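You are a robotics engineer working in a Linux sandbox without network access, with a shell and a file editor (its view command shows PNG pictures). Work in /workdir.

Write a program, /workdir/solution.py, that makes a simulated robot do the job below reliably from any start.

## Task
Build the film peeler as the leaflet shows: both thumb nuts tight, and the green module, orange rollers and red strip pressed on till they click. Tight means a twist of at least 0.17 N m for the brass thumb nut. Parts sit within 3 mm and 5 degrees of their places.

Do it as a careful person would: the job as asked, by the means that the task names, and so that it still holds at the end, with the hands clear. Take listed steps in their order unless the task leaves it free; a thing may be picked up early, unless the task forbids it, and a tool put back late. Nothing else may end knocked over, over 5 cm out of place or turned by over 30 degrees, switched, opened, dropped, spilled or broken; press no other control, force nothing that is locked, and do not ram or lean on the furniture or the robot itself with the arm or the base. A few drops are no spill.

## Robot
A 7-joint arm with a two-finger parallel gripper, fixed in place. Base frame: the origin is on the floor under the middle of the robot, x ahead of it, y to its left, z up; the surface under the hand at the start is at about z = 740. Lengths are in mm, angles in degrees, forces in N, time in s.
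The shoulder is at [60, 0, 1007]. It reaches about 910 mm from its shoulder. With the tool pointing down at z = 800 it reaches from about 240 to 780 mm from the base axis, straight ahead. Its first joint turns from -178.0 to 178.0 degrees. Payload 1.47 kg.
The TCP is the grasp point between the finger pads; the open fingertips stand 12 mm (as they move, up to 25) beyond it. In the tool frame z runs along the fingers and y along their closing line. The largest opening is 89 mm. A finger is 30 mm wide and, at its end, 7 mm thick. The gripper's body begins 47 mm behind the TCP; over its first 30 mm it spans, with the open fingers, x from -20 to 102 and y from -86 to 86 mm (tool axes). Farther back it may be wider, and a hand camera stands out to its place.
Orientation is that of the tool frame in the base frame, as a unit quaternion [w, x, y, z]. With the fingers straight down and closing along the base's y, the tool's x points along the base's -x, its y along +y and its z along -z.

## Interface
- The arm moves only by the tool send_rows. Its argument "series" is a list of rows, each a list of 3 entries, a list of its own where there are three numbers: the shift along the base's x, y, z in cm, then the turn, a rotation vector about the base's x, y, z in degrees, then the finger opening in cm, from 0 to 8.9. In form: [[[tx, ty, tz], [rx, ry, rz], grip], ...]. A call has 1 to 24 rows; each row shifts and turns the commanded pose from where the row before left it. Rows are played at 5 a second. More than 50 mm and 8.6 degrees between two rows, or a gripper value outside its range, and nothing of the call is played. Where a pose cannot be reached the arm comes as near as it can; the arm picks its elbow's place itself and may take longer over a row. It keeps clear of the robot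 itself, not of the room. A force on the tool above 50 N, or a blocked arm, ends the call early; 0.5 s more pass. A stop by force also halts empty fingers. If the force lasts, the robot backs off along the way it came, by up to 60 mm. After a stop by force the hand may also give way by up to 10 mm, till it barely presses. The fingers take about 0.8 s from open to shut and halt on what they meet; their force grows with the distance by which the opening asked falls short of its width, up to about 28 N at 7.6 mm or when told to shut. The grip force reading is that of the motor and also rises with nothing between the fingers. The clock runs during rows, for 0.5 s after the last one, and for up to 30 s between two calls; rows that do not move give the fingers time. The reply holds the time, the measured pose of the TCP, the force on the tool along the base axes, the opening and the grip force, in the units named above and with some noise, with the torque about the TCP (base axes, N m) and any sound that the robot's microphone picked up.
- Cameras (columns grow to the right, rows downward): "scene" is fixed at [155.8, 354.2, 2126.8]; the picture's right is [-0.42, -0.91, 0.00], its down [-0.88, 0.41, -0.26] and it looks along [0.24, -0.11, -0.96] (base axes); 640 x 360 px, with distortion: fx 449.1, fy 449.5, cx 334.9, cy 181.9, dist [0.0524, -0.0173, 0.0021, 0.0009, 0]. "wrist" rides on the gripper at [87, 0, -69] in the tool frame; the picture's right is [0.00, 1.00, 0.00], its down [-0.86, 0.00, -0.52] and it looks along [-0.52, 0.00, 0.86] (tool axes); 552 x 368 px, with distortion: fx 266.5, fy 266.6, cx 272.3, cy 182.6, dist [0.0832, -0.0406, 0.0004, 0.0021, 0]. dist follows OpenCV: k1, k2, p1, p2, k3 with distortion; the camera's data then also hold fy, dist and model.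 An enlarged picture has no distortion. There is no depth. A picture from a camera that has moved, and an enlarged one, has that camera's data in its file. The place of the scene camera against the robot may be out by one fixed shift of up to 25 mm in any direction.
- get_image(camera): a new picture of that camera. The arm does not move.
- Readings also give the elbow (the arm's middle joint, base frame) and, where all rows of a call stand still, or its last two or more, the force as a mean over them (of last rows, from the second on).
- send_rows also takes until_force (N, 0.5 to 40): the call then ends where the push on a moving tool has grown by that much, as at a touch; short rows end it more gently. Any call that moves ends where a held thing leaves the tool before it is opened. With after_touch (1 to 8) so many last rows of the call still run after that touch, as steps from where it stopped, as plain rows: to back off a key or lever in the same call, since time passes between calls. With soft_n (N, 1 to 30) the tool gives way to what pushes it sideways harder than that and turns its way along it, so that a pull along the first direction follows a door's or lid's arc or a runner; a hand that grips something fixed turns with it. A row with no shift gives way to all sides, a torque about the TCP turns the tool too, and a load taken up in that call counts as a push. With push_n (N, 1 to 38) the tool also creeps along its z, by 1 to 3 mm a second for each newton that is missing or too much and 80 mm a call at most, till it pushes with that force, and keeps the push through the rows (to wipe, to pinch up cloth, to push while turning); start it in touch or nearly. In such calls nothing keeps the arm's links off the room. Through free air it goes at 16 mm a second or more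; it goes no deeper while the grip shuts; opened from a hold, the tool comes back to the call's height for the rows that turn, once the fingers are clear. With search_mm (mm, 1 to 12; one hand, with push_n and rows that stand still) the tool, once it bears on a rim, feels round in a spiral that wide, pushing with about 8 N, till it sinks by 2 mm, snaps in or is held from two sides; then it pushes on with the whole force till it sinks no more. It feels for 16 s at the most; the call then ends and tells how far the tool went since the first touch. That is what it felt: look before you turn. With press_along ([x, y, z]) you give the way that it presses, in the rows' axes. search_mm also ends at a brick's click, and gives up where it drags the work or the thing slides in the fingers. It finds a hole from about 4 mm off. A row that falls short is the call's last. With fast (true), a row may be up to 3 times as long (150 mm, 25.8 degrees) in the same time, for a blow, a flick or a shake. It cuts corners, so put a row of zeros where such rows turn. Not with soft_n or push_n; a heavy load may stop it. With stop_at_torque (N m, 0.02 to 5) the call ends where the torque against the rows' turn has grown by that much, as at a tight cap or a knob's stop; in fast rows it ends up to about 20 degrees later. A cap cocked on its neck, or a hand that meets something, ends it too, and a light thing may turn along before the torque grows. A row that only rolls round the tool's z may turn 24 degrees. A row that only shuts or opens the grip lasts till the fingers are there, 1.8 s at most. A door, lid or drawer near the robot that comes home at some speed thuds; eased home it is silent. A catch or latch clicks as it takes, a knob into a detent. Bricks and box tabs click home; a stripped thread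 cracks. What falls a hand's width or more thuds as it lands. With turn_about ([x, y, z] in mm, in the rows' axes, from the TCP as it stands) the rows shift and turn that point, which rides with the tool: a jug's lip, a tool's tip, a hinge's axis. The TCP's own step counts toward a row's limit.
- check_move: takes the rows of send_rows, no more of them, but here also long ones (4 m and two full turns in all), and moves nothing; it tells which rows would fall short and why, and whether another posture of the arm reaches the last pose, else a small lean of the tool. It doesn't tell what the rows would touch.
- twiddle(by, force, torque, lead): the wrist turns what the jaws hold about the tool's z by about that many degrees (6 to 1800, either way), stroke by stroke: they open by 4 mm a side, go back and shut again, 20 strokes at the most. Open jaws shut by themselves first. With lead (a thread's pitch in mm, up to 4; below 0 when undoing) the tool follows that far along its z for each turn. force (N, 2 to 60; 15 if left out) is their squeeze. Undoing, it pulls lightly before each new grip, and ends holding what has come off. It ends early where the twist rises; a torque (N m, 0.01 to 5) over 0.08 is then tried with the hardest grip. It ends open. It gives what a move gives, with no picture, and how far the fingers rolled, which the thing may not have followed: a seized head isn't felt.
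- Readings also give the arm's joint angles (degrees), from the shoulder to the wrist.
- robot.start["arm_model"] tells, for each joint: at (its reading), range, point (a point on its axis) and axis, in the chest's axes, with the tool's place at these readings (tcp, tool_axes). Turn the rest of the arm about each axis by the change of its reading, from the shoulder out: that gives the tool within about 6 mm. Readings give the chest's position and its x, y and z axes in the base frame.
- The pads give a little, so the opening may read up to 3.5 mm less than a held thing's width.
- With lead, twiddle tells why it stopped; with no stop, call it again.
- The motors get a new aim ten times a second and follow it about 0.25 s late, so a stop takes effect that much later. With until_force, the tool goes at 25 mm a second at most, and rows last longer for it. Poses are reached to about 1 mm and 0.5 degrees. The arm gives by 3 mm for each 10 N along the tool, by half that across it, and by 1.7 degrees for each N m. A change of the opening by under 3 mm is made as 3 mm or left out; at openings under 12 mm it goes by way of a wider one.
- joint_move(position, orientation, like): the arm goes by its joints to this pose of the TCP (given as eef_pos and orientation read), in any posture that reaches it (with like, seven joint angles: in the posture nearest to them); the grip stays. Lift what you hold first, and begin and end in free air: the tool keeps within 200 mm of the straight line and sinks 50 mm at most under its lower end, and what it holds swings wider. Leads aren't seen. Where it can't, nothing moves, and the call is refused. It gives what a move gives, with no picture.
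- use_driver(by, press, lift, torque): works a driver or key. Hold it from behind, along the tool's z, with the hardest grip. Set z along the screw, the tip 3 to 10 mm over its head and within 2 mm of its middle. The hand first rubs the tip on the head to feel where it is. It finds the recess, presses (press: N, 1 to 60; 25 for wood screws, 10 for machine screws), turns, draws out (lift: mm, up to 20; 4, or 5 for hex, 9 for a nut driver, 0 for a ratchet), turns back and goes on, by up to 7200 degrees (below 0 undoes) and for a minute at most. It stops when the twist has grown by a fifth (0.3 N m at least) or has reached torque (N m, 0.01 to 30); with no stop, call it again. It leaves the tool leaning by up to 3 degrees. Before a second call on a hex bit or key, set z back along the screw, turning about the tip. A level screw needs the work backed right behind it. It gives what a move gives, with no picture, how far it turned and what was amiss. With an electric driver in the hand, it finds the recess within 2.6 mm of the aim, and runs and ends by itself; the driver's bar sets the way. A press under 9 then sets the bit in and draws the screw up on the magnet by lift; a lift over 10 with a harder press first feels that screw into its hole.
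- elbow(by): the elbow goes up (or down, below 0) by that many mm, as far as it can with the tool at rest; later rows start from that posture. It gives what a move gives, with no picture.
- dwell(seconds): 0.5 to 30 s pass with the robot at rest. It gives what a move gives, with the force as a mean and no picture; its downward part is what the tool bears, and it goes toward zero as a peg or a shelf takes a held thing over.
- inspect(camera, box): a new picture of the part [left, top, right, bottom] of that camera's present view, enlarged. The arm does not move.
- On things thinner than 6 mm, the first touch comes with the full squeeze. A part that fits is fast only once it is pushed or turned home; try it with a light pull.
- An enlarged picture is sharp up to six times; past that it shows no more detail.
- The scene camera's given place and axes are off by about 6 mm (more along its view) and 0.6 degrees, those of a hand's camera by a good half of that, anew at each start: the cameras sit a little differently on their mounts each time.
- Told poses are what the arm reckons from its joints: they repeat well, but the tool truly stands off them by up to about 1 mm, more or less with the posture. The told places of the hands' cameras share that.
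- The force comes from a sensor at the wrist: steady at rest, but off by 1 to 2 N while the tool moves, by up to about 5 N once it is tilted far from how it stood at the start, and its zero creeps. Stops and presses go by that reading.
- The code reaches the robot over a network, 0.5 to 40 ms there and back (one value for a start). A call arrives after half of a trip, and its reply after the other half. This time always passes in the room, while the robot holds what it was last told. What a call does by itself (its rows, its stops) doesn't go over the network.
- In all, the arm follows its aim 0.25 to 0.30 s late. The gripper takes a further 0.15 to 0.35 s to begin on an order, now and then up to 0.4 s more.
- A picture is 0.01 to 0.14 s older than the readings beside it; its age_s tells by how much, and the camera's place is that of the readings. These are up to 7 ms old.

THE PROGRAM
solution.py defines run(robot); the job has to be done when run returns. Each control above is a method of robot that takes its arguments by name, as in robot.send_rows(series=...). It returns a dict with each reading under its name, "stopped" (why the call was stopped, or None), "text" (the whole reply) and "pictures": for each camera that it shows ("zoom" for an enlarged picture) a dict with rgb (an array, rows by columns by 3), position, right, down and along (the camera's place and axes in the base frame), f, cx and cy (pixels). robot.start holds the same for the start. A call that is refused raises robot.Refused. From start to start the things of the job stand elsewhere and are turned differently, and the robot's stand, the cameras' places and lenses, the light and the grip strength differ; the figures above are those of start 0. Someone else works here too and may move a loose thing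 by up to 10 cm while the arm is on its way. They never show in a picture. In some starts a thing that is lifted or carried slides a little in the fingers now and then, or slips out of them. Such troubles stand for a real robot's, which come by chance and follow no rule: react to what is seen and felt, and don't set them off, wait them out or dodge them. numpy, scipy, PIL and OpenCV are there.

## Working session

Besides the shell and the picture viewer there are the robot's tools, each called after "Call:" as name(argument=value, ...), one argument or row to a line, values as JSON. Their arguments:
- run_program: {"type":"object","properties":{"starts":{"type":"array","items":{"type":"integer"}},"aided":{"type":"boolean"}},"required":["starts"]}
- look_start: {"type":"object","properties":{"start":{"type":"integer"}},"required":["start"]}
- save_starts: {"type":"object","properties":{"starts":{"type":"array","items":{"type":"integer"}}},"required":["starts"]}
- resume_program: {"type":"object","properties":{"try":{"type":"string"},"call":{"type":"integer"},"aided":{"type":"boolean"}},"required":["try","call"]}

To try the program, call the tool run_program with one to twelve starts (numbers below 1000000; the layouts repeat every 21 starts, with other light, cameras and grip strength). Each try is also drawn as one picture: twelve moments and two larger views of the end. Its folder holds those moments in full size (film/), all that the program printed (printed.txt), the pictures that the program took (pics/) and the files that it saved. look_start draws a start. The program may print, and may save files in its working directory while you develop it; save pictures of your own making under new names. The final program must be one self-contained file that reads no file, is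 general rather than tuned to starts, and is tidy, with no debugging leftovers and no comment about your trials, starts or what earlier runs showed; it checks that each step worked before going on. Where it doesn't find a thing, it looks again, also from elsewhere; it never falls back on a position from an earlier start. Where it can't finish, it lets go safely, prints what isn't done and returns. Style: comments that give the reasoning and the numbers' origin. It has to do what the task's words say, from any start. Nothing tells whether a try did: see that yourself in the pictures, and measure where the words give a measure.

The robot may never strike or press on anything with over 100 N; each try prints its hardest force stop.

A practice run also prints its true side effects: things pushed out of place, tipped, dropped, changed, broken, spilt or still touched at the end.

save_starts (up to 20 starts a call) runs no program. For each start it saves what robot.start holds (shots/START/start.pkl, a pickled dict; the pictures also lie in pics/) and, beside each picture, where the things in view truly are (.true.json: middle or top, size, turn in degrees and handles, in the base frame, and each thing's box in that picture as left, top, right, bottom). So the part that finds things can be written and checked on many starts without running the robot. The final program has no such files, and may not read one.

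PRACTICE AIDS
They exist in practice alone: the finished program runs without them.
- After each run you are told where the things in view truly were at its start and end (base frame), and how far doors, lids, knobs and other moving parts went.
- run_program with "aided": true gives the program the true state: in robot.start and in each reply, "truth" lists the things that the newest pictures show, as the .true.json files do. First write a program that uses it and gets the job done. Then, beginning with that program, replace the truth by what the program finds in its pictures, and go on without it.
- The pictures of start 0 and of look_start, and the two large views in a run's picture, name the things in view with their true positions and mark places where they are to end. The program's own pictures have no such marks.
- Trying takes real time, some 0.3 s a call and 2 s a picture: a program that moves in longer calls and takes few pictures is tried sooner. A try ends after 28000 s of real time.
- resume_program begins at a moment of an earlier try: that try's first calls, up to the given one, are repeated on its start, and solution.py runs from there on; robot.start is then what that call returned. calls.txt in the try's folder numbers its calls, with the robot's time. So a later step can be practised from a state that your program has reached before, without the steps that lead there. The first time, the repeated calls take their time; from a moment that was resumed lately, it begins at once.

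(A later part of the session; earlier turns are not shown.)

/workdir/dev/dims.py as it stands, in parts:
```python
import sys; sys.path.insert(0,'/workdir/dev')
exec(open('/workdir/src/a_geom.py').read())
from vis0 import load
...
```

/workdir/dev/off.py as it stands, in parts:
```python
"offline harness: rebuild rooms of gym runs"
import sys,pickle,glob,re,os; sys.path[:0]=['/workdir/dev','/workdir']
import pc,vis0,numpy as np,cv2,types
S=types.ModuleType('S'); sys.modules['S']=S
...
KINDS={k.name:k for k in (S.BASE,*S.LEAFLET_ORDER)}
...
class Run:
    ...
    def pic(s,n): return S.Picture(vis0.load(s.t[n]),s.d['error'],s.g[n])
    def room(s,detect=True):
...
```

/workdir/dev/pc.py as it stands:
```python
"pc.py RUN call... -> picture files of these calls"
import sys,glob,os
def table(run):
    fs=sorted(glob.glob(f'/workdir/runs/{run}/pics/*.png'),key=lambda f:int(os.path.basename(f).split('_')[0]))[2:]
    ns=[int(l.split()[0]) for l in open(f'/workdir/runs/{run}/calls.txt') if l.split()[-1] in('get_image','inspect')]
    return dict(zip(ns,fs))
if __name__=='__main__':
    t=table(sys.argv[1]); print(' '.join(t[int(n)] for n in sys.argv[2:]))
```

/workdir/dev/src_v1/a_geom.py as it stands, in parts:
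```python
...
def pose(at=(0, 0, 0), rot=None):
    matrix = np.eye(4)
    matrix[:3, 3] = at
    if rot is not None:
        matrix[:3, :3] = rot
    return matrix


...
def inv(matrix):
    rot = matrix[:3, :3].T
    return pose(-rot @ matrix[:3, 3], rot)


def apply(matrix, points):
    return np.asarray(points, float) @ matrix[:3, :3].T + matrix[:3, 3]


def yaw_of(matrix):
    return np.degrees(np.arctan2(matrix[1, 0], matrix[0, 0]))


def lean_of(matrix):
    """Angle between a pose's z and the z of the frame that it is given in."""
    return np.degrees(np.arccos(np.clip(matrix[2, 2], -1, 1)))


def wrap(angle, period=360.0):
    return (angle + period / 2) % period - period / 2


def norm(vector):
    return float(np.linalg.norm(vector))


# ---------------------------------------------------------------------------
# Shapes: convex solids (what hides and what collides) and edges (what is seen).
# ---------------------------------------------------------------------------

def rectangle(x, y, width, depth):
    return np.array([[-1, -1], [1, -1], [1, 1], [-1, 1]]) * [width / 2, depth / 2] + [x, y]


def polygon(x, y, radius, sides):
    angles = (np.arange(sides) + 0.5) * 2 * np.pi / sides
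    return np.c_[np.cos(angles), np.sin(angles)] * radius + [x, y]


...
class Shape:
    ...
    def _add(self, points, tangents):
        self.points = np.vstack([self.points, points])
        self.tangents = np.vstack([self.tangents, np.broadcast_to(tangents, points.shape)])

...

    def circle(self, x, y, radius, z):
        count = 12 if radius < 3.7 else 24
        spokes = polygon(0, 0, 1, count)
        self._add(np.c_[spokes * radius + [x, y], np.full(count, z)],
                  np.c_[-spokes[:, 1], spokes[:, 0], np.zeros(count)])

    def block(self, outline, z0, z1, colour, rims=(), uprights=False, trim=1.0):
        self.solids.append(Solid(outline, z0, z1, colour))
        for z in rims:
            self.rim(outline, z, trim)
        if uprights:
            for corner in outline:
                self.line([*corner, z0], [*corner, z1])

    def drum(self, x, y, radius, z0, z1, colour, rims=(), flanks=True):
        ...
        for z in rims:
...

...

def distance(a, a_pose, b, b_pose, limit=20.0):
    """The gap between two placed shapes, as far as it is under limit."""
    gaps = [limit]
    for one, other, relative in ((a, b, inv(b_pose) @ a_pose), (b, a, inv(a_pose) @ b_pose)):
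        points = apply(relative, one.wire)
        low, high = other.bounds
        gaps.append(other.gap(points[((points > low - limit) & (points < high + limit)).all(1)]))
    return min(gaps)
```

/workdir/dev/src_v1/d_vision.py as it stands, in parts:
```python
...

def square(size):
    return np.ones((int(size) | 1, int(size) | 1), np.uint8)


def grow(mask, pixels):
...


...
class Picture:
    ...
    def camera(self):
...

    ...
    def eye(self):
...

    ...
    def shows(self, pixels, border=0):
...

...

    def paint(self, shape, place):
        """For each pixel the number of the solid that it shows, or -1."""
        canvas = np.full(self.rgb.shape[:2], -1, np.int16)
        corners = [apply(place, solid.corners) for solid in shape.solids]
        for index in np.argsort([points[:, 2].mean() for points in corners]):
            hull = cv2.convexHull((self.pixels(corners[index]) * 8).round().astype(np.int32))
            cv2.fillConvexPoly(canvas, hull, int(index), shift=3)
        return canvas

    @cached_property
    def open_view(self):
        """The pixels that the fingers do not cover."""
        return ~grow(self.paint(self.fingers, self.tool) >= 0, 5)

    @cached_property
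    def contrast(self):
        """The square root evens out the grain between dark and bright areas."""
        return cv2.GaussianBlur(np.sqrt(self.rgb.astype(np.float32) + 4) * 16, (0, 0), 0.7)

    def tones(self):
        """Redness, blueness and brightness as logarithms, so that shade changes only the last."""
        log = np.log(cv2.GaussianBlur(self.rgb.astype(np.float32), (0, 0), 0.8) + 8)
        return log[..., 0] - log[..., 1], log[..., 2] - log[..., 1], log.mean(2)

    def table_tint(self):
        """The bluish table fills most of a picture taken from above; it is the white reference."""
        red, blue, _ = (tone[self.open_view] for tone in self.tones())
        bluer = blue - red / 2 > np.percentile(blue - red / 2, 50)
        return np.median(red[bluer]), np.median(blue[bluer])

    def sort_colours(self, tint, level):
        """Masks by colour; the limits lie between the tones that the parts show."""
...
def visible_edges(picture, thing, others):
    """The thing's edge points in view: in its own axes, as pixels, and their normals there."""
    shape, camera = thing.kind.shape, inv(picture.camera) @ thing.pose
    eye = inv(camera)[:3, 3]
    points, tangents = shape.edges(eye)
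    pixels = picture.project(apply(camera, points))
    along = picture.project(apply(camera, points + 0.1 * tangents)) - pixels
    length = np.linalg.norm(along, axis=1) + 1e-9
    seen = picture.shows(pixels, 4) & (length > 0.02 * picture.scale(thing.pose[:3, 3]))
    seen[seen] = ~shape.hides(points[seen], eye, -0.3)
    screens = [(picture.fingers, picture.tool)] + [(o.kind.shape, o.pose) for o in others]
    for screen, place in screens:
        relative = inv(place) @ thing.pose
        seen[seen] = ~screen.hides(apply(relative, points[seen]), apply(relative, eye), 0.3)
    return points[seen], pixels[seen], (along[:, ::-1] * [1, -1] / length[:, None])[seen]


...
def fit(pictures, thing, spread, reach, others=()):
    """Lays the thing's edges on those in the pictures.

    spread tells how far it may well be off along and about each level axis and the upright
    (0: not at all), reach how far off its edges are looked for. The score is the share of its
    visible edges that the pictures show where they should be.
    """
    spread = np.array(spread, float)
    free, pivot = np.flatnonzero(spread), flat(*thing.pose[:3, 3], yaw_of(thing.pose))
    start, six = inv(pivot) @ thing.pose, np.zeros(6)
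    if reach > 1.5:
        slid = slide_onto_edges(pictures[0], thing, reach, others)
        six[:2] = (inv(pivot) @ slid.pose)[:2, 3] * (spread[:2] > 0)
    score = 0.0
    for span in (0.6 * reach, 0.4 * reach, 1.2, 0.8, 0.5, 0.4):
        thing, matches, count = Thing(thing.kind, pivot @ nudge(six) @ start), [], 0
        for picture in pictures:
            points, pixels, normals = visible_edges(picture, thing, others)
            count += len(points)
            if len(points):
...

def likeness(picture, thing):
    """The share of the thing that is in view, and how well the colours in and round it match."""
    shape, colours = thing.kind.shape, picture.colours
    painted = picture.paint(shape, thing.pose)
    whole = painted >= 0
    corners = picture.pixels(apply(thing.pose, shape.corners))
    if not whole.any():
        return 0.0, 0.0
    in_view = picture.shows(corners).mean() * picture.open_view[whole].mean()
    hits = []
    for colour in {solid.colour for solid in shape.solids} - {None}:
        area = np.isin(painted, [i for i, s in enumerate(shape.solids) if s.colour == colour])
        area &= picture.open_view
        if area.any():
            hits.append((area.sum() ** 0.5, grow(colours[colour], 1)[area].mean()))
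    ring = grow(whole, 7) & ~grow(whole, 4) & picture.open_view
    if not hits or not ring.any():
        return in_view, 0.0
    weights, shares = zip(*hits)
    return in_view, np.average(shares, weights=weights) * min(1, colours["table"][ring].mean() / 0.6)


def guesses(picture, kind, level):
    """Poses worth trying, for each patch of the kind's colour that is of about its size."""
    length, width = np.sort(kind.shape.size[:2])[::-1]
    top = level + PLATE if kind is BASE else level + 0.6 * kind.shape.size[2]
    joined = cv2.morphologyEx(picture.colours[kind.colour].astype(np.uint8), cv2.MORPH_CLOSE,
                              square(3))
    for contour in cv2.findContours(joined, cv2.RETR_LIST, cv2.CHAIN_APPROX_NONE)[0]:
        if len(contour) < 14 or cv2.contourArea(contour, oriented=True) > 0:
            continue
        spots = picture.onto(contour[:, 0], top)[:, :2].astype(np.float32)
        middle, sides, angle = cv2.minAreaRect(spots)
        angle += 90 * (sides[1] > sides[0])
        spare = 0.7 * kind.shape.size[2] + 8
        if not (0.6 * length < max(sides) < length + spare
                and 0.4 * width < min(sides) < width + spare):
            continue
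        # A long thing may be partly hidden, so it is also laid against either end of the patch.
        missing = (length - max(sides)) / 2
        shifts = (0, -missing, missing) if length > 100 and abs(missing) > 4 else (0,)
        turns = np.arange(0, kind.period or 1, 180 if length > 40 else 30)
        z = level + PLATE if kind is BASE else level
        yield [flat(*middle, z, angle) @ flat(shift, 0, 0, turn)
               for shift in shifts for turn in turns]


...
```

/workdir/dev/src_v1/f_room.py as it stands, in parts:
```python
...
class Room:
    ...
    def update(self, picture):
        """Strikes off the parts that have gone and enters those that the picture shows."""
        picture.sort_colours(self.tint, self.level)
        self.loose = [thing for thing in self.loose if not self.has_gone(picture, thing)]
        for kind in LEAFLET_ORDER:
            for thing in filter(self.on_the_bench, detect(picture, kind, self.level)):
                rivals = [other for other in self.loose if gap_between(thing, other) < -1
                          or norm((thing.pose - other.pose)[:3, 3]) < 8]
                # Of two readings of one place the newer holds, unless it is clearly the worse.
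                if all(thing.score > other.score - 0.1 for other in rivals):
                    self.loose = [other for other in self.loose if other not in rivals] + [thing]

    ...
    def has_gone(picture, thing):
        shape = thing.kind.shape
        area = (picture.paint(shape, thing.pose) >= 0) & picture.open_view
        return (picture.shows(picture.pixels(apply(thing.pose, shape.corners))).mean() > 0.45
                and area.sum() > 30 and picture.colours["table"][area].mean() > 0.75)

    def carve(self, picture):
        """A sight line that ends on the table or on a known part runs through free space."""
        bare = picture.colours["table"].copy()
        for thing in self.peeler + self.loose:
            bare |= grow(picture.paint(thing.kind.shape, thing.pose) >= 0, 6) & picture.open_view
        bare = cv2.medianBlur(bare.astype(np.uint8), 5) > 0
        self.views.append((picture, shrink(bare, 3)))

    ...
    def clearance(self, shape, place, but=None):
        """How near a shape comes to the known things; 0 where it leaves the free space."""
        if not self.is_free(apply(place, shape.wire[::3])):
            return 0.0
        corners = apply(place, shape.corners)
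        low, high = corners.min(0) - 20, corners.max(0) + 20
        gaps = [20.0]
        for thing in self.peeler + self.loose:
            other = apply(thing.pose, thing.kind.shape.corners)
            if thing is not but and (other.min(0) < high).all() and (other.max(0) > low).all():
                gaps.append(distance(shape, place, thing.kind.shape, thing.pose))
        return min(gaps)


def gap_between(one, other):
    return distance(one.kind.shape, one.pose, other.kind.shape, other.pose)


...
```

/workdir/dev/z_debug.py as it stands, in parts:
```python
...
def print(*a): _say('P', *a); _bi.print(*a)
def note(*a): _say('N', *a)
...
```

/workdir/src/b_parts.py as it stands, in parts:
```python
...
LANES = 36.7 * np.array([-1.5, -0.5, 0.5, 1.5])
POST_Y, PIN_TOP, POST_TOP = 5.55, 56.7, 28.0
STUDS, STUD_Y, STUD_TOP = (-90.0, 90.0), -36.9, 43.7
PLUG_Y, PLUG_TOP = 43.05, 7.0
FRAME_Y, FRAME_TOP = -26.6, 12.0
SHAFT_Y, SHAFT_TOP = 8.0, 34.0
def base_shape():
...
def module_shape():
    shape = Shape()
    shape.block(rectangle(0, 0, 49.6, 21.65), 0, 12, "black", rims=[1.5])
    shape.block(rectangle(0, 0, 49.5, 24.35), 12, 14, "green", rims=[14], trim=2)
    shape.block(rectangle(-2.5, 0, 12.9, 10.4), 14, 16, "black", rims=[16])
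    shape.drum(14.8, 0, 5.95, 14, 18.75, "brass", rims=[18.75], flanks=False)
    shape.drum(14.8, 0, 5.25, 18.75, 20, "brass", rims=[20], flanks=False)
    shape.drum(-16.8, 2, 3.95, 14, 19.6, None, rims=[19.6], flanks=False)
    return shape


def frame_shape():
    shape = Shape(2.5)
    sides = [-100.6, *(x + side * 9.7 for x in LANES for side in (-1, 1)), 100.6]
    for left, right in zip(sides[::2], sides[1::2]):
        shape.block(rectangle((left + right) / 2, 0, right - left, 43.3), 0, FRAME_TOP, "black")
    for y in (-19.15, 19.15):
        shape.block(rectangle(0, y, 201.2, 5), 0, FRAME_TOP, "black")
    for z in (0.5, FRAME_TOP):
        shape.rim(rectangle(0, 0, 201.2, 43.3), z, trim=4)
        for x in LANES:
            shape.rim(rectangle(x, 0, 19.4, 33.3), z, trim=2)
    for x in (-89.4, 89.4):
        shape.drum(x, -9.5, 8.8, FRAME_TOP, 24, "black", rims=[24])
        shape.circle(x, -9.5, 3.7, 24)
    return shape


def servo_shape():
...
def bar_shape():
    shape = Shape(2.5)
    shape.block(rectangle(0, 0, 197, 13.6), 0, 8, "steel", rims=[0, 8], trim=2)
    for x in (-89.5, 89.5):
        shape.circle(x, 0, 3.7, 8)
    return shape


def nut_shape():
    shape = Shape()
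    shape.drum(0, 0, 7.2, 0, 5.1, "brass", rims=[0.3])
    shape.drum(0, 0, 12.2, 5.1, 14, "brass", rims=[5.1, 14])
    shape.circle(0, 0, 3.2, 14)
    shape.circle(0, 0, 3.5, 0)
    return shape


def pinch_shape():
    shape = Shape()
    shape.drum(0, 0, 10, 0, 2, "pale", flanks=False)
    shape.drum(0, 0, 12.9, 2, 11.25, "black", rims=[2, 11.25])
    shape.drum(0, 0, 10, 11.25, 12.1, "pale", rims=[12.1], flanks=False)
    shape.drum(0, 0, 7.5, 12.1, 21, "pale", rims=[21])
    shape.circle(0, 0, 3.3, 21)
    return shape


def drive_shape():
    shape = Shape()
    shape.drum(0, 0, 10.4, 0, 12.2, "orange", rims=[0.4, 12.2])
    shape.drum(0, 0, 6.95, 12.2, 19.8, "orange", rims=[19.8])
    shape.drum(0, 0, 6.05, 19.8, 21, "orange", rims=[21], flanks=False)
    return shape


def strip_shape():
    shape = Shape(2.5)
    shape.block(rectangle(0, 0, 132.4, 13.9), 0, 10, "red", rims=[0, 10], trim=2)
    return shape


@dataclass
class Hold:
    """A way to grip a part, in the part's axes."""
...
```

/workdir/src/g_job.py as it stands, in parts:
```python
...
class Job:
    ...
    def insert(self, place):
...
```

View /workdir/pics/s.png

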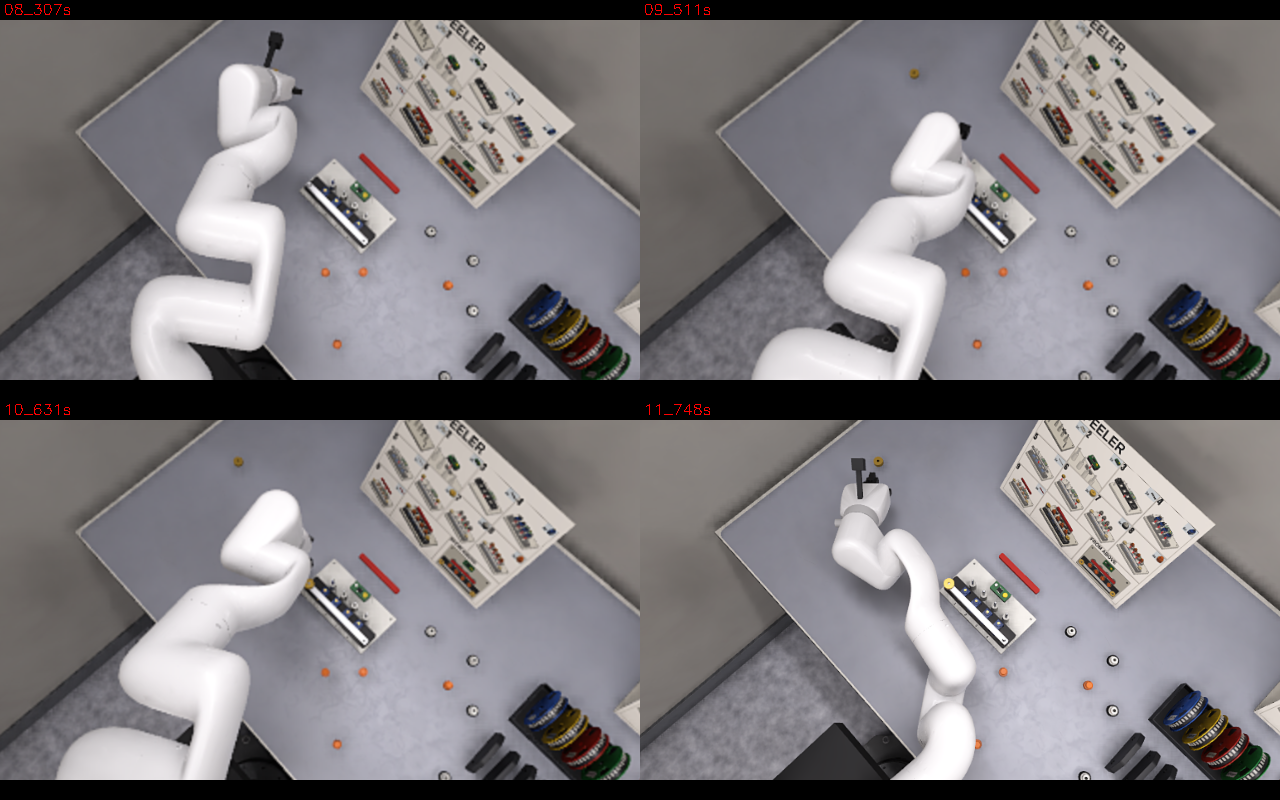

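```bash
cd /workdir; rm -rf dev/src_v2; cp -r src dev/src_v2; python3 - <<'E'
import re
p='src/b_parts.py'; s=open(p).read()
# underside edges
s=s.replace('''    shape.block(rectangle(0, 0, 49.6, 21.65), 0, 12, "black", rims=[1.5])
''','''    shape.block(rectangle(0, 0, 49.6, 21.65), 0, 12, "black", rims=[1.5])
''')
s=s.replace('''        shape.circle(x, -9.5, 3.7, 24)
''','''        shape.circle(x, -9.5, 3.7, 0, 24)
''')
s=s.replace('''        shape.circle(x, 0, 3.7, 8)
''','''        shape.circle(x, 0, 3.7, 0, 8)
''')
s=s.replace('''    shape.circle(0, 0, 3.2, 14)
    shape.circle(0, 0, 3.5, 0)
''','''    shape.circle(0, 0, 3.2, 14)
    shape.circle(0, 0, 3.5, 0)
''')
s=s.replace('''    shape.drum(0, 0, 10, 0, 2, "pale", flanks=False)
''','''    shape.drum(0, 0, 10, 0, 2, "pale", rims=[0], flanks=False)
''')
s=s.replace('''    shape.circle(0, 0, 3.3, 21)
''','''    shape.circle(0, 0, 3.3, 0, 21)
''')
s=s.replace('''    shape.drum(0, 0, 6.05, 19.8, 21, "orange", rims=[21], flanks=False)
''','''    shape.drum(0, 0, 6.05, 19.8, 21, "orange", rims=[21], flanks=False)
    shape.circle(0, 0, 3.1, 0)
''')
s=s.replace('''    shape.block(rectangle(0, 0, 132.4, 13.9), 0, 10, "red", rims=[0, 10], trim=2)
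''','''    shape.block(rectangle(0, 0, 132.4, 13.9), 0, 10, "red", rims=[0, 10], trim=2)
    for x in LANES:
        shape.circle(x, 0, 3.3, 0)
''')
s=s[:s.index('@dataclass\nclass Hold')]+'''X, Y, Z = np.eye(3)


@dataclass(eq=False)
class Hold:
    """Two opposite faces to grip a part by, in the part's axes."""
    width: float
    at: tuple                   # a point midway between them
    axis: np.ndarray            # the closing line
    slack: float = 5.0          # room left beside each pad when open


@dataclass(eq=False)
class Kind:
    name: str
    shape: Shape
    colour: str                 # the colour that it is found by
    period: float               # it looks the same after this turn; 0 if it is round
    seats: tuple = ()           # where it belongs on the peeler
    mouth: float = 0.0          # its underside's height where it first meets its pin or pocket
    hold: Hold = None           # for fitting it, from straight above, with the fingertips at "at"
    spares: tuple = ()          # for fetching it from an awkward place or turning it upright
    clicks: bool = False


def along(width, z, axis):
    """Holds across a long part: in its middle and towards either end."""
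    return [Hold(width, (x, 0, z), axis) for x in (0, -28, 28, -56, 56)]


BASE = Kind("base", base_shape(), "pale", 360)
MODULE = Kind(
    "green module", module_shape(), "green", 360, [(0, PLUG_Y + 0.8, 0)], PLUG_TOP,
    Hold(49.6, (0, 0, 4), X), [Hold(49.6, (0, 0, 9), X), Hold(24.3, (0, 0, 11), Y)], clicks=True)
# Across its width the frame cannot be fitted, as a finger would land on the posts;
# so the fingers go into the two middle pockets and take the web between them.
FRAME = Kind(
    "frame", frame_shape(), "black", 360, [(0, FRAME_Y, 0)], STUD_TOP,
    Hold(17.3, (0, 0, 2.5), X, slack=3),
    along(43.3, 8, Y) + [Hold(17.3, (x, 0, 8), X, slack=3) for x in (0, -36.7, 36.7)])
# The tips stay above the frame, and the shaft faces the camera.
SERVO = Kind(
    "servo", servo_shape(), "blue", 360, [(x, FRAME_Y, 0) for x in LANES], FRAME_TOP,
    Hold(17.9, (0, 0, 13.5), X, slack=3.5), [Hold(17.9, (0, 0, 13), X), Hold(31.1, (0, 0, 13), Y)])
BAR = Kind(
    "clamp bar", bar_shape(), "steel", 180, [(0, STUD_Y, 24)], STUD_TOP,
    Hold(13.6, (0, 0, 3), Y, slack=3), along(13.6, 5.5, Y) + along(8, 4, Z))
NUT = Kind(
    "thumb nut", nut_shape(), "brass", 0, [(x, STUD_Y, 32) for x in STUDS], STUD_TOP,
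    Hold(24.4, (0, 0, 4), X), [Hold(24.4, (0, 0, 9), X), Hold(14, (0, 0, 7), Z)])
# The rollers are fitted by their hubs, since the fingers find no room between their rims.
PINCH = Kind(
    "pinch roller", pinch_shape(), "black", 0, [(x, POST_Y, POST_TOP) for x in LANES], PIN_TOP,
    Hold(15, (0, 0, 13.6), X, slack=3.5),
    [Hold(25.8, (0, 0, 7), X), Hold(15, (0, 0, 17.5), X), Hold(21, (0, 0, 10.5), Z)])
# Held 3.5 mm off centre, so that the pads' back edges clear the pinch roller.
DRIVE = Kind(
    "orange roller", drive_shape(), "orange", 0,
    [(x, FRAME_Y + SHAFT_Y, 28.8) for x in LANES], SHAFT_TOP,
    Hold(13.9, (0, -3.5, 13.6), X, slack=3.5),
    [Hold(20.8, (0, 0, 7), X), Hold(13.9, (0, 0, 17.5), X), Hold(21, (0, 0, 10.5), Z)], clicks=True)
STRIP = Kind(
    "red strip", strip_shape(), "red", 180, [(0, POST_Y, 50)], PIN_TOP,
    Hold(13.9, (0, 0, 2.5), Y, slack=3.5), along(13.9, 6, Y) + along(10, 5, Z), clicks=True)
LEAFLET_ORDER = (MODULE, FRAME, SERVO, BAR, NUT, PINCH, DRIVE, STRIP)


@dataclass(eq=False)
class Thing:
    kind: Kind
    pose: np.ndarray
    score: float = 1.0          # how well the pictures bear it out, 0 to 1

    @property
    def body(self):
        return self.kind.shape, self.pose

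    @property
    def corners(self):
        return apply(self.pose, self.kind.shape.corners)

    @property
    def middle(self):
        return apply(self.pose, np.mean(self.kind.shape.bounds, axis=0))
'''
open(p,'w').write(s)

p='src/a_geom.py'; s=open(p).read()
s=s.replace('''    def circle(self, x, y, radius, z):
        count = 12 if radius < 3.7 else 24
        spokes = polygon(0, 0, 1, count)
        self._add(np.c_[spokes * radius + [x, y], np.full(count, z)],
                  np.c_[-spokes[:, 1], spokes[:, 0], np.zeros(count)])
''','''    def circle(self, x, y, radius, *heights):
        count = 12 if radius < 3.7 else 24
        spokes = polygon(0, 0, 1, count)
        for z in heights:
            self._add(np.c_[spokes * radius + [x, y], np.full(count, z)],
                      np.c_[-spokes[:, 1], spokes[:, 0], np.zeros(count)])
''')
s=s.replace('''        for z in rims:
            self.circle(x, y, radius, z)
''','''        self.circle(x, y, radius, *rims)
''')
s=s.replace('''def wrap(angle''','''def angle_between(one, other):
    """The turn that leads from one pose to the other."""
    cosine = ((one[:3, :3] * other[:3, :3]).sum() - 1) / 2
    return np.degrees(np.arccos(np.clip(cosine, -1, 1)))


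def apart(one, other):
    return norm(one[:3, 3] - other[:3, 3])


def wrap(angle''')
s=s.replace('''def norm(vector):
    return float(np.linalg.norm(vector))
''','''def norm(vector):
    return float(np.linalg.norm(vector))


def unit(vector):
    return vector / max(norm(vector), 1e-9)
''')
s=s.replace('''    @cached_property
    def bounds(self):''','''    @cached_property
    def filling(self):
        """Points spread through the solids, mostly near their faces, and the solids' colours."""
        random, points, colours = np.random.default_rng(0), [], []
        weights = np.array([np.ptp(solid.corners, axis=0).prod() ** 0.5 for solid in self.solids])
        for solid, count in zip(self.solids, np.ceil(90 * weights / weights.sum()).astype(int)):
            corners = len(solid.corners)
            points.append(random.dirichlet(np.full(corners, 1.2 / corners), count) @ solid.corners)
            colours += [solid.colour] * count
        return np.vstack(points), colours

    @cached_property
    def bounds(self):''')
s=s.replace('''def distance(a, a_pose, b, b_pose, limit=20.0):
    """The gap between two placed shapes, as far as it is under limit."""
    gaps = [limit]
    for one, other, relative in ((a, b, inv(b_pose) @ a_pose), (b, a, inv(a_pose) @ b_pose)):
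        points = apply(relative, one.wire)
''','''def distance(a, b, limit=20.0):
    """The gap between two bodies, each a shape and its pose, as far as it is under limit."""
    gaps = [limit]
    for (one, place), (other, frame) in ((a, b), (b, a)):
        points = apply(inv(frame) @ place, one.wire)
''')
open(p,'w').write(s)

p='src/d_vision.py'; s=open(p).read()
s=s.replace('''def square(size):''','''COLOURS = ("table", "pale", "black", "blue", "green", "red", "orange", "brass", "steel", None)


def square(size):''')
a=s.index('    def paint(self'); b=s.index('    @cached_property\n    def contrast')
s=s[:a]+'''    def paint(self, *bodies):
        """What bodies on a bare table would look like, as indices into COLOURS."""
        canvas = np.zeros(self.rgb.shape[:2], np.uint8)
        solids = [(apply(place, solid.corners), COLOURS.index(solid.colour))
                  for shape, place in bodies for solid in shape.solids]
        for corners, colour in sorted(solids, key=lambda solid: solid[0][:, 2].mean()):
            hull = cv2.convexHull((self.pixels(corners) * 8).round().astype(np.int32))
            cv2.fillConvexPoly(canvas, hull, colour, shift=3)
        return canvas

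    @cached_property
    def open_view(self):
        """The pixels that the fingers do not cover."""
        return ~grow(self.paint((self.fingers, self.tool)) > 0, 5)

'''+s[b:]
s=s.replace('''    screens = [(picture.fingers, picture.tool)] + [(o.kind.shape, o.pose) for o in others]
    for screen, place in screens:
''','''    for screen, place in [(picture.fingers, picture.tool)] + [other.body for other in others]:
''')
s=s.replace('''    if reach > 1.5:
''','''    if reach > 1.5 and len(pictures) == 1:
''')
a=s.index('def likeness('); b=s.index('def guesses(')
s=s[:a]+'''def likeness(picture, thing):
    """The share of the thing that is in view, and how well the colours in and round it match."""
    painted, colours = picture.paint(thing.body), picture.colours
    whole = painted > 0
    if not whole.any():
        return 0.0, 0.0
    in_view = picture.shows(picture.pixels(thing.corners)).mean() * picture.open_view[whole].mean()
    hits = []
    for colour in {solid.colour for solid in thing.kind.shape.solids} - {None}:
        area = (painted == COLOURS.index(colour)) & picture.open_view
        if area.any():
            hits.append((area.sum() ** 0.5, grow(colours[colour], 1)[area].mean()))
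    ring = grow(whole, 7) & ~grow(whole, 4) & picture.open_view
    if not hits or not ring.any():
        return in_view, 0.0
    weights, shares = zip(*hits)
    return in_view, np.average(shares, weights=weights) * min(1, colours["table"][ring].mean() / 0.6)


'''+s[b:]
s+='''

def unexplained(picture, known):
    """For each colour, its pixels that the known things do not account for."""
    painted = picture.paint(*(thing.body for thing in known))
    painted[painted == COLOURS.index("steel")] = COLOURS.index("pale")
    anything = painted == COLOURS.index(None)
    return {colour: picture.colours[colour] & ~grow(
        anything | (painted == COLOURS.index("pale" if colour == "steel" else colour)), 2)
        for colour in COLOURS[1:-1]}


def likely_poses(pictures, kind, spot, known, level):
    """Poses near spot, in any attitude, that fill the part's colours in all the pictures.

    A swarm of random poses climbs to ever better ones; each hilltop is returned once.
    """
    points, colours = kind.shape.filling
    middle, names = np.mean(kind.shape.bounds, axis=0), sorted(set(colours), key=str)
    layers, maps = np.array([names.index(colour) for colour in colours]), []
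    for picture in pictures:
        new = unexplained(picture, known)
        # A point may be hidden behind something else, but it cannot lie before bare table.
        covered = np.maximum(0.3 * ~picture.colours["table"], 0.55 * np.any(list(new.values()), 0))
        sharp = [np.max([covered, 0.55 * picture.colours[name], new[name]], 0) if name else covered
                 for name in names]
        maps.append(np.array([0.7 * cv2.GaussianBlur(layer, (0, 0), 0.8)
                              + 0.3 * cv2.GaussianBlur(layer, (0, 0), 6) for layer in sharp]))

    def merit(turns, places):
        cloud = (points - middle) @ turns.as_matrix().transpose(0, 2, 1) + places[:, None]
        total = -0.03 * np.maximum(0, level - cloud[..., 2].min(1))
        for picture, layered in zip(pictures, maps):
            pixels = np.clip(picture.pixels(cloud.reshape(-1, 3)), 0, picture.size - 1)
            u, v = pixels.round().astype(int).T.reshape(2, len(places), -1)
            total += layered[layers, v, u].mean(1) / len(pictures)
        return total

    random, count = np.random.default_rng(0), 400
    turns = Rotation.from_quat(random.normal(size=(count, 4)))
    places = spot + random.normal(size=(count, 3)) * [5, 5, 10]
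    merits = merit(turns, places)
    for step in np.geomspace(1, 0.05, 90):
        new_turns = Rotation.from_rotvec(random.normal(size=(count, 3)) * 0.35 * step) * turns
        new_places = places + random.normal(size=(count, 3)) * 7 * step
        new_merits = merit(new_turns, new_places)
        better = (new_merits > merits)[:, None]
        turns = Rotation.from_quat(np.where(better, new_turns.as_quat(), turns.as_quat()))
        places, merits = np.where(better, new_places, places), np.maximum(merits, new_merits)
    found = []
    for index in np.argsort(-merits):
        place = pose(places[index], turns[index].as_matrix()) @ pose(-middle)
        thing = Thing(kind, place, merits[index])
        if thing.score > merits.max() - 0.15 and not any(alike(thing, other) for other in found):
            found.append(thing)
    return found


def alike(one, other, shift=8.0, turn=30.0):
    """Whether two readings of a part are the same within limits, given its symmetry."""
    relative, period = inv(one.pose) @ other.pose, one.kind.period
    return (norm(one.middle - other.middle) < shift and lean_of(relative) < turn
            and (not period or abs(wrap(yaw_of(relative), period)) < turn))


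def locate(pictures, zooms, kind, spot, known, level):
    """A part that lies anyhow near spot, from pictures from several sides, or None."""
    near = [thing for thing in known if norm(thing.middle - spot) < 220]
    best, most = None, 0.0
    for guess in likely_poses(pictures, kind, spot, known, level)[:12]:
        thing = guess
        for reach in (5, 2.5):
            thing = fit(zooms, thing, (4, 4, 4, 15, 15, 15), reach, near)
        if (thing.score < 0.45 or thing.corners[:, 2].min() < level - 3
                or any(distance(thing.body, other.body) < -3.5 and not threaded(thing, other)
                       for other in near)):
            continue
        # Of two attitudes with one outline, the one that also explains the holes wins.
        edges = sum(len(visible_edges(zoom, thing, near)[0]) for zoom in zooms)
        merit = guess.score + thing.score + 0.15 * np.log(edges)
        note("     ", kind.name, thing.middle, round(lean_of(thing.pose)), round(guess.score, 2), round(thing.score, 2), edges, round(merit, 2))
        if merit > most:
            best, most = thing, merit
    return best


def threaded(thing, other):
    """The shapes have no holes, so a part on a pin, a stud or a shaft seems to be inside it."""
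    return other.kind in (BASE, SERVO) and lean_of(thing.pose) < 15 and thing.pose[2, 3] > other.pose[2, 3] - 2
'''
open(p,'w').write(s)

p='src/f_room.py'; s=open(p).read()
s=s[:s.index('def gap_between')].rstrip()+'\n'
s=s.replace('gap_between(thing, other) < -1','distance(thing.body, other.body) < -1').replace("picture.paint(shape, thing.pose) >= 0","picture.paint(thing.body) > 0").replace("picture.paint(thing.kind.shape, thing.pose) >= 0","picture.paint(thing.body) > 0").replace("distance(shape, place, thing.kind.shape, thing.pose)","distance((shape, place), thing.body)")
open(p,'w').write(s)
E
cat > dev/t_locate.py <<'E'
import sys,time; sys.path.insert(0,'/workdir/dev')
from off import *
S.note=(lambda *a:print(*a)) if '-v' in sys.argv else (lambda *a:None)
sel=[a for a in sys.argv[1:] if a[0]!='-']; ims=[]
for i in range(12):
    if sel and not any(a.split(':')[0]==str(i) for a in sel): continue
    r=Run(f'013_start{i}'); room=S.Room(S.Thing(S.BASE,r.d['base']),r.d['tint']); found=[]
    for k,d in enumerate(r.d['drops']):
        if len(d['calls'])<2 or (sel and str(i) not in sel and f'{i}:{k}' not in sel): continue
        room.loose=[S.Thing(KINDS[n],p) for n,p in d['loose']]+found; kind=KINDS[d['kind']]
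        ps=[r.pic(n) for n in d['calls']]; zs=[r.pic(n+1) for n in d['calls']]
        for p in ps: p.sort_colours(room.tint,room.level)
        t0=time.time(); t=S.locate(ps,zs,kind,d['at'],room.peeler+room.loose,room.level); tr=d['truth']
        c=t and (t.corners.min(0)+t.corners.max(0))/2
        print(f'{i}:{k}',kind.name[:6],len(ps),'B' if d['onbase'] else 'T',t and (t.middle-tr['centre'] if tr else t.middle),t and round(S.lean_of(t.pose)),tr and tr['tilt'],t and round(t.score,2),'%.0fs'%(time.time()-t0),'' if t and (not tr or (abs(S.lean_of(t.pose)-tr['tilt'])<5 and S.norm(t.middle-tr['centre'])<4.5)) else '<<<<',flush=True)
        if t: found.append(t)
        if '-p' in sys.argv:
            for z in zs:
                im=z.rgb[...,::-1].copy()
                if t:
                    for u in S.visible_edges(z,t,room.peeler)[1]: cv2.circle(im,tuple((u*16).astype(int)),20,(255,0,255),-1,cv2.LINE_AA,4)
                cv2.putText(im,f'{i}:{k}',(5,30),0,1,(0,0,255),2); ims.append(cv2.resize(im,(368,245)))
if ims:
    while len(ims)%3: ims.append(ims[0]*0)
    cv2.imwrite('/workdir/pics/s.png',np.vstack([np.hstack(ims[j:j+3]) for j in range(0,len(ims),3)]))
E
mv src/g_job.py dev/g_job_old.py; (python3 dev/t_locate.py 0 1 2 3 4 5 6 > /tmp/a.txt 2>&1 &) ; timeout 560 python3 dev/t_locate.py 7 8 9 10 11 > /tmp/b.txt 2>&1; sleep 15; cat /tmp/a.txt /tmp/b.txt
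```

```text
0:0 pinch  3 B None None 0 None 3s <<<<
0:1 servo 3 B [ 0.1  0.9 -1.2] 1 0 0.76 3s 
0:2 pinch  3 B None None 17 None 2s <<<<
0:3 orange 3 B [-0.2  0.5 -0.5] 111 111 0.58 2s 
1:0 pinch  3 B None None 0 None 2s <<<<
2:0 servo 3 T [ 0.5 -0.1 -0.1] 1 0 0.66 2s 
2:1 thumb  3 T None None 180 None 2s <<<<
3:0 pinch  3 T None None 0 None 2s <<<<
3:1 green  3 B [577.  146.3 768.8] 1 None 0.71 3s 
3:2 pinch  2 T [ 1.2 -1.5  2.1] 15 0 0.5 1s <<<<
4:0 servo 3 B [ 0.3 -1.  -0.7] 90 90 0.7 2s 
4:1 orange 3 B [ 0.6 -0.5 -1.1] 26 26 0.72 2s 
4:2 servo 3 T [-0.2 -0.4 -0.7] 1 0 0.62 2s 
4:3 pinch  3 T [ 0.5 -0.2 -0.2] 124 122 0.56 2s 
5:0 pinch  3 T [ 0.4  0.8 -0.1] 0 0 0.74 2s 
5:1 servo 3 B None None 90 None 2s <<<<
5:2 clamp  3 T None None 0 None 2s <<<<
5:3 orange 3 T [ 0.4  1.4 -0. ] 92 90 0.67 2s 
5:4 pinch  3 T [0.3 1.3 0.2] 0 0 0.7 2s 
6:0 thumb  3 B None None 180 None 2s <<<<
6:1 orange 3 B [ 0.4  0.1 -0.7] 0 0 0.64 2s 
6:2 orange 3 T [ 0.9  0.3 -1.8] 97 90 0.52 2s <<<<
6:4 pinch  3 T [ 0.5  0.5 -0.9] 0 0 0.63 2s 
7:0 red st 3 B [535.3 204.3 758.4] 5 None 0.96 2s 
7:1 orange 3 B [-0.9  0.5 -1.8] 91 90 0.73 2s 
7:2 clamp  3 T [-6.2 -4.4  3.7] 42 0 0.61 2s <<<<
8:0 orange 3 T [ 0.8 -0.7 -1.4] 91 90 0.66 2s 
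8:1 pinch  3 B None None 0 None 2s <<<<
9:0 servo 3 T [-0.9 -0.4 -1.6] 1 0 0.69 2s 
9:1 orange 3 T [-0.9 -1.2 -0.5] 1 0 0.59 2s 
9:2 thumb  3 T None None 31 None 2s <<<<
9:3 pinch  3 T None None 26 None 2s <<<<
9:4 pinch  3 T None None 0 None 2s <<<<
9:5 servo 3 B [-0.5  0.2  0. ] 2 0 0.55 3s 
10:0 thumb  3 T None None 0 None 2s <<<<
10:1 orange 3 T [-0.7  0.  -0.6] 1 0 0.76 2s 
10:2 pinch  3 T [ 0.3 -0.2 -2. ] 0 0 0.7 2s 
10:3 red st 3 T None None None None 2s <<<<
10:4 clamp  3 T [-0.2 -1.5 -3. ] 7 8 0.88 2s 
10:5 servo 3 B [ 0.1 -0.8 -1.5] 91 90 0.57 2s 
11:0 servo 3 B [ 0.1  0.7 -1.9] 89 90 0.67 2s 
11:1 thumb  3 B None None 0 None 2s <<<<
11:2 orange 3 T [-0.4 -0.3 -0.4] 1 0 0.69 2s 
11:4 clamp  3 B [-12.1  -9.8   7.9] 78 180 0.48 3s <<<<
11:5 servo 3 B [-0.5  0.5 -0.9] 90 90 0.74 3s 
```

```bash
cd /workdir; python3 - <<'E'
p='src/d_vision.py'; s=open(p).read()
s=s.replace('''        if (thing.score < 0.45 or''','''        note("   c", guess.middle - spot, round(lean_of(guess.pose)), round(guess.score, 2), "->", thing.middle - spot, round(lean_of(thing.pose)), round(thing.score, 2))
        if (thing.score < 0.45 or''')
open(p,'w').write(s)
E
python3 dev/t_locate.py 10:0 2:1 3:0 1:0 5:1 10:3 -v 2>&1 | awk '{c[NR]=$0} /^   c/{n++; if(n>5) next} !/^  /{n=0} {print}'
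```

```text
   c [ -9.   12.1 -10.5] 97 0.6 -> [-7.9 10.4 -9. ] 107 0.21
   c [ -4.7   2.4 -11.3] 76 0.6 -> [ -2.8   3.2 -10.3] 85 0.26
   c [-3.1  3.3 -8.6] 33 0.6 -> [-1.8  3.5 -7.1] 28 0.37
   c [-7.5  5.8 -6.4] 26 0.6 -> [-6.1  5.  -7.5] 34 0.28
   c [ -5.6   3.1 -15.1] 113 0.6 -> [ -4.9   4.9 -13.6] 119 0.29
1:0 pinch  3 B None None 0 None 2s <<<<
   c [3.  6.1 1. ] 54 0.93 -> [ 2.7  4.3 -1.1] 61 0.35
   c [2.6 6.4 2.1] 68 0.93 -> [1.8 5.9 0.4] 64 0.27
   c [3.  5.6 3.4] 86 0.93 -> [4.3 6.5 2.2] 78 0.23
   c [2.6 7.4 3.2] 92 0.93 -> [ 3.9  6.2 -1. ] 88 0.31
   c [4.7 6.3 3.7] 85 0.93 -> [4.2 6.2 4.4] 82 0.25
2:1 thumb  3 T None None 180 None 2s <<<<
   c [-1.3 -5.2  8.5] 16 0.79 -> [-0.2 -5.6  5. ] 15 0.36
   c [-0.2 -5.   9.1] 39 0.77 -> [ 0.6 -4.7  7.2] 39 0.33
   c [ 1.2 -4.8  9.7] 35 0.76 -> [ 1.4 -6.1  4.3] 25 0.35
   c [ 1.4 -6.2  9.8] 24 0.76 -> [ 1.  -7.5  3.7] 23 0.35
   c [-1.3 -5.8  6.8] 175 0.76 -> [-0.2 -6.9  0.3] 178 0.45
3:0 pinch  3 T None None 0 None 2s <<<<
   c [-0.  -6.4  9.8] 86 0.79 -> [ 2.4 -7.7 -4.5] 84 0.41
   c [ 0.2 -0.5  6.5] 79 0.76 -> [ 2.5 -1.7 -4.4] 83 0.64
   c [-0.9 -7.6 10. ] 73 0.75 -> [ 0.2 -7.7 -2.5] 74 0.24
   c [-0.  -0.8  4.2] 112 0.74 -> [ 1.5 -0.8 -1.9] 91 0.58
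   c [ 0.2 -3.1  8.2] 90 0.74 -> [ 1.8 -0.3 -3.9] 90 0.43
5:1 servo 3 B None None 90 None 2s <<<<
   c [ 2.2  2.2 -0.6] 71 0.97 -> [ 3.8  2.9 -0.8] 63 0.17
   c [1.3 1.5 0.3] 66 0.97 -> [ 1.4 -1.3 -0.7] 79 0.27
   c [1.5 2.3 0.3] 54 0.97 -> [ 2.6  1.  -1.3] 47 0.2
   c [2.2 0.9 1.1] 102 0.97 -> [ 1.4 -0.2  1.3] 96 0.21
   c [0.8 2.3 1.2] 99 0.97 -> [-0.3  2.4  1.8] 105 0.15
10:0 thumb  3 T None None 0 None 2s <<<<
   c [ 36.3 -26.3  40.7] 99 0.89 -> [ 38.7 -29.7  17.2] 99 0.34
   c [ 28.  -40.2  -4.3] 45 0.88 -> [ 41.1 -40.1 -23.9] 41 0.68
   c [ 37.6 -37.1   0.8] 67 0.88 -> [ 34.8 -43.9 -18.6] 56 0.22
   c [ 29.3 -36.9   8.9] 34 0.88 -> [ 34.  -43.1 -21.7] 2 0.92
   c [ 33.4 -24.9  40.9] 53 0.85 -> [ 35.  -33.7  10.2] 40 0.51
10:3 red st 3 T None None None None 2s <<<<
```

```bash
cd /workdir; cat > dev/t_mask.py <<'E'
import sys; sys.path.insert(0,'/workdir/dev')
from off import *
PAL=dict(table=(160,120,100),pale=(230,230,230),black=(0,0,0),blue=(255,60,0),green=(0,160,0),red=(0,0,220),orange=(0,130,255),brass=(0,220,220))
rows=[]
for a in sys.argv[1:]:
    i,k=map(int,a.split(':')); r=Run(f'013_start{i}'); room=S.Room(S.Thing(S.BASE,r.d['base']),r.d['tint']); d=r.d['drops'][k]
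    room.loose=[S.Thing(KINDS[n],p) for n,p in d['loose']]; row=[]
    for n in d['calls']:
        p=r.pic(n); p.sort_colours(room.tint,room.level); m=np.full_like(p.rgb,(255,0,255))
        for c,v in PAL.items(): m[p.colours[c]]=v
        u,v=np.clip(p.pixels(np.array([d['at']]))[0],45,p.size-45).astype(int)
        row+=[cv2.resize(x[v-45:v+45,u-45:u+45],(200,200),interpolation=cv2.INTER_NEAREST) for x in (p.rgb[...,::-1],m)]
    rows.append(np.hstack(row+[row[0]*0]*(6-len(row))))
cv2.imwrite('/workdir/pics/s.png',np.vstack(rows))
E
python3 dev/t_mask.py 1:0 3:0 10:0 5:1
```

```text
(no output)
```

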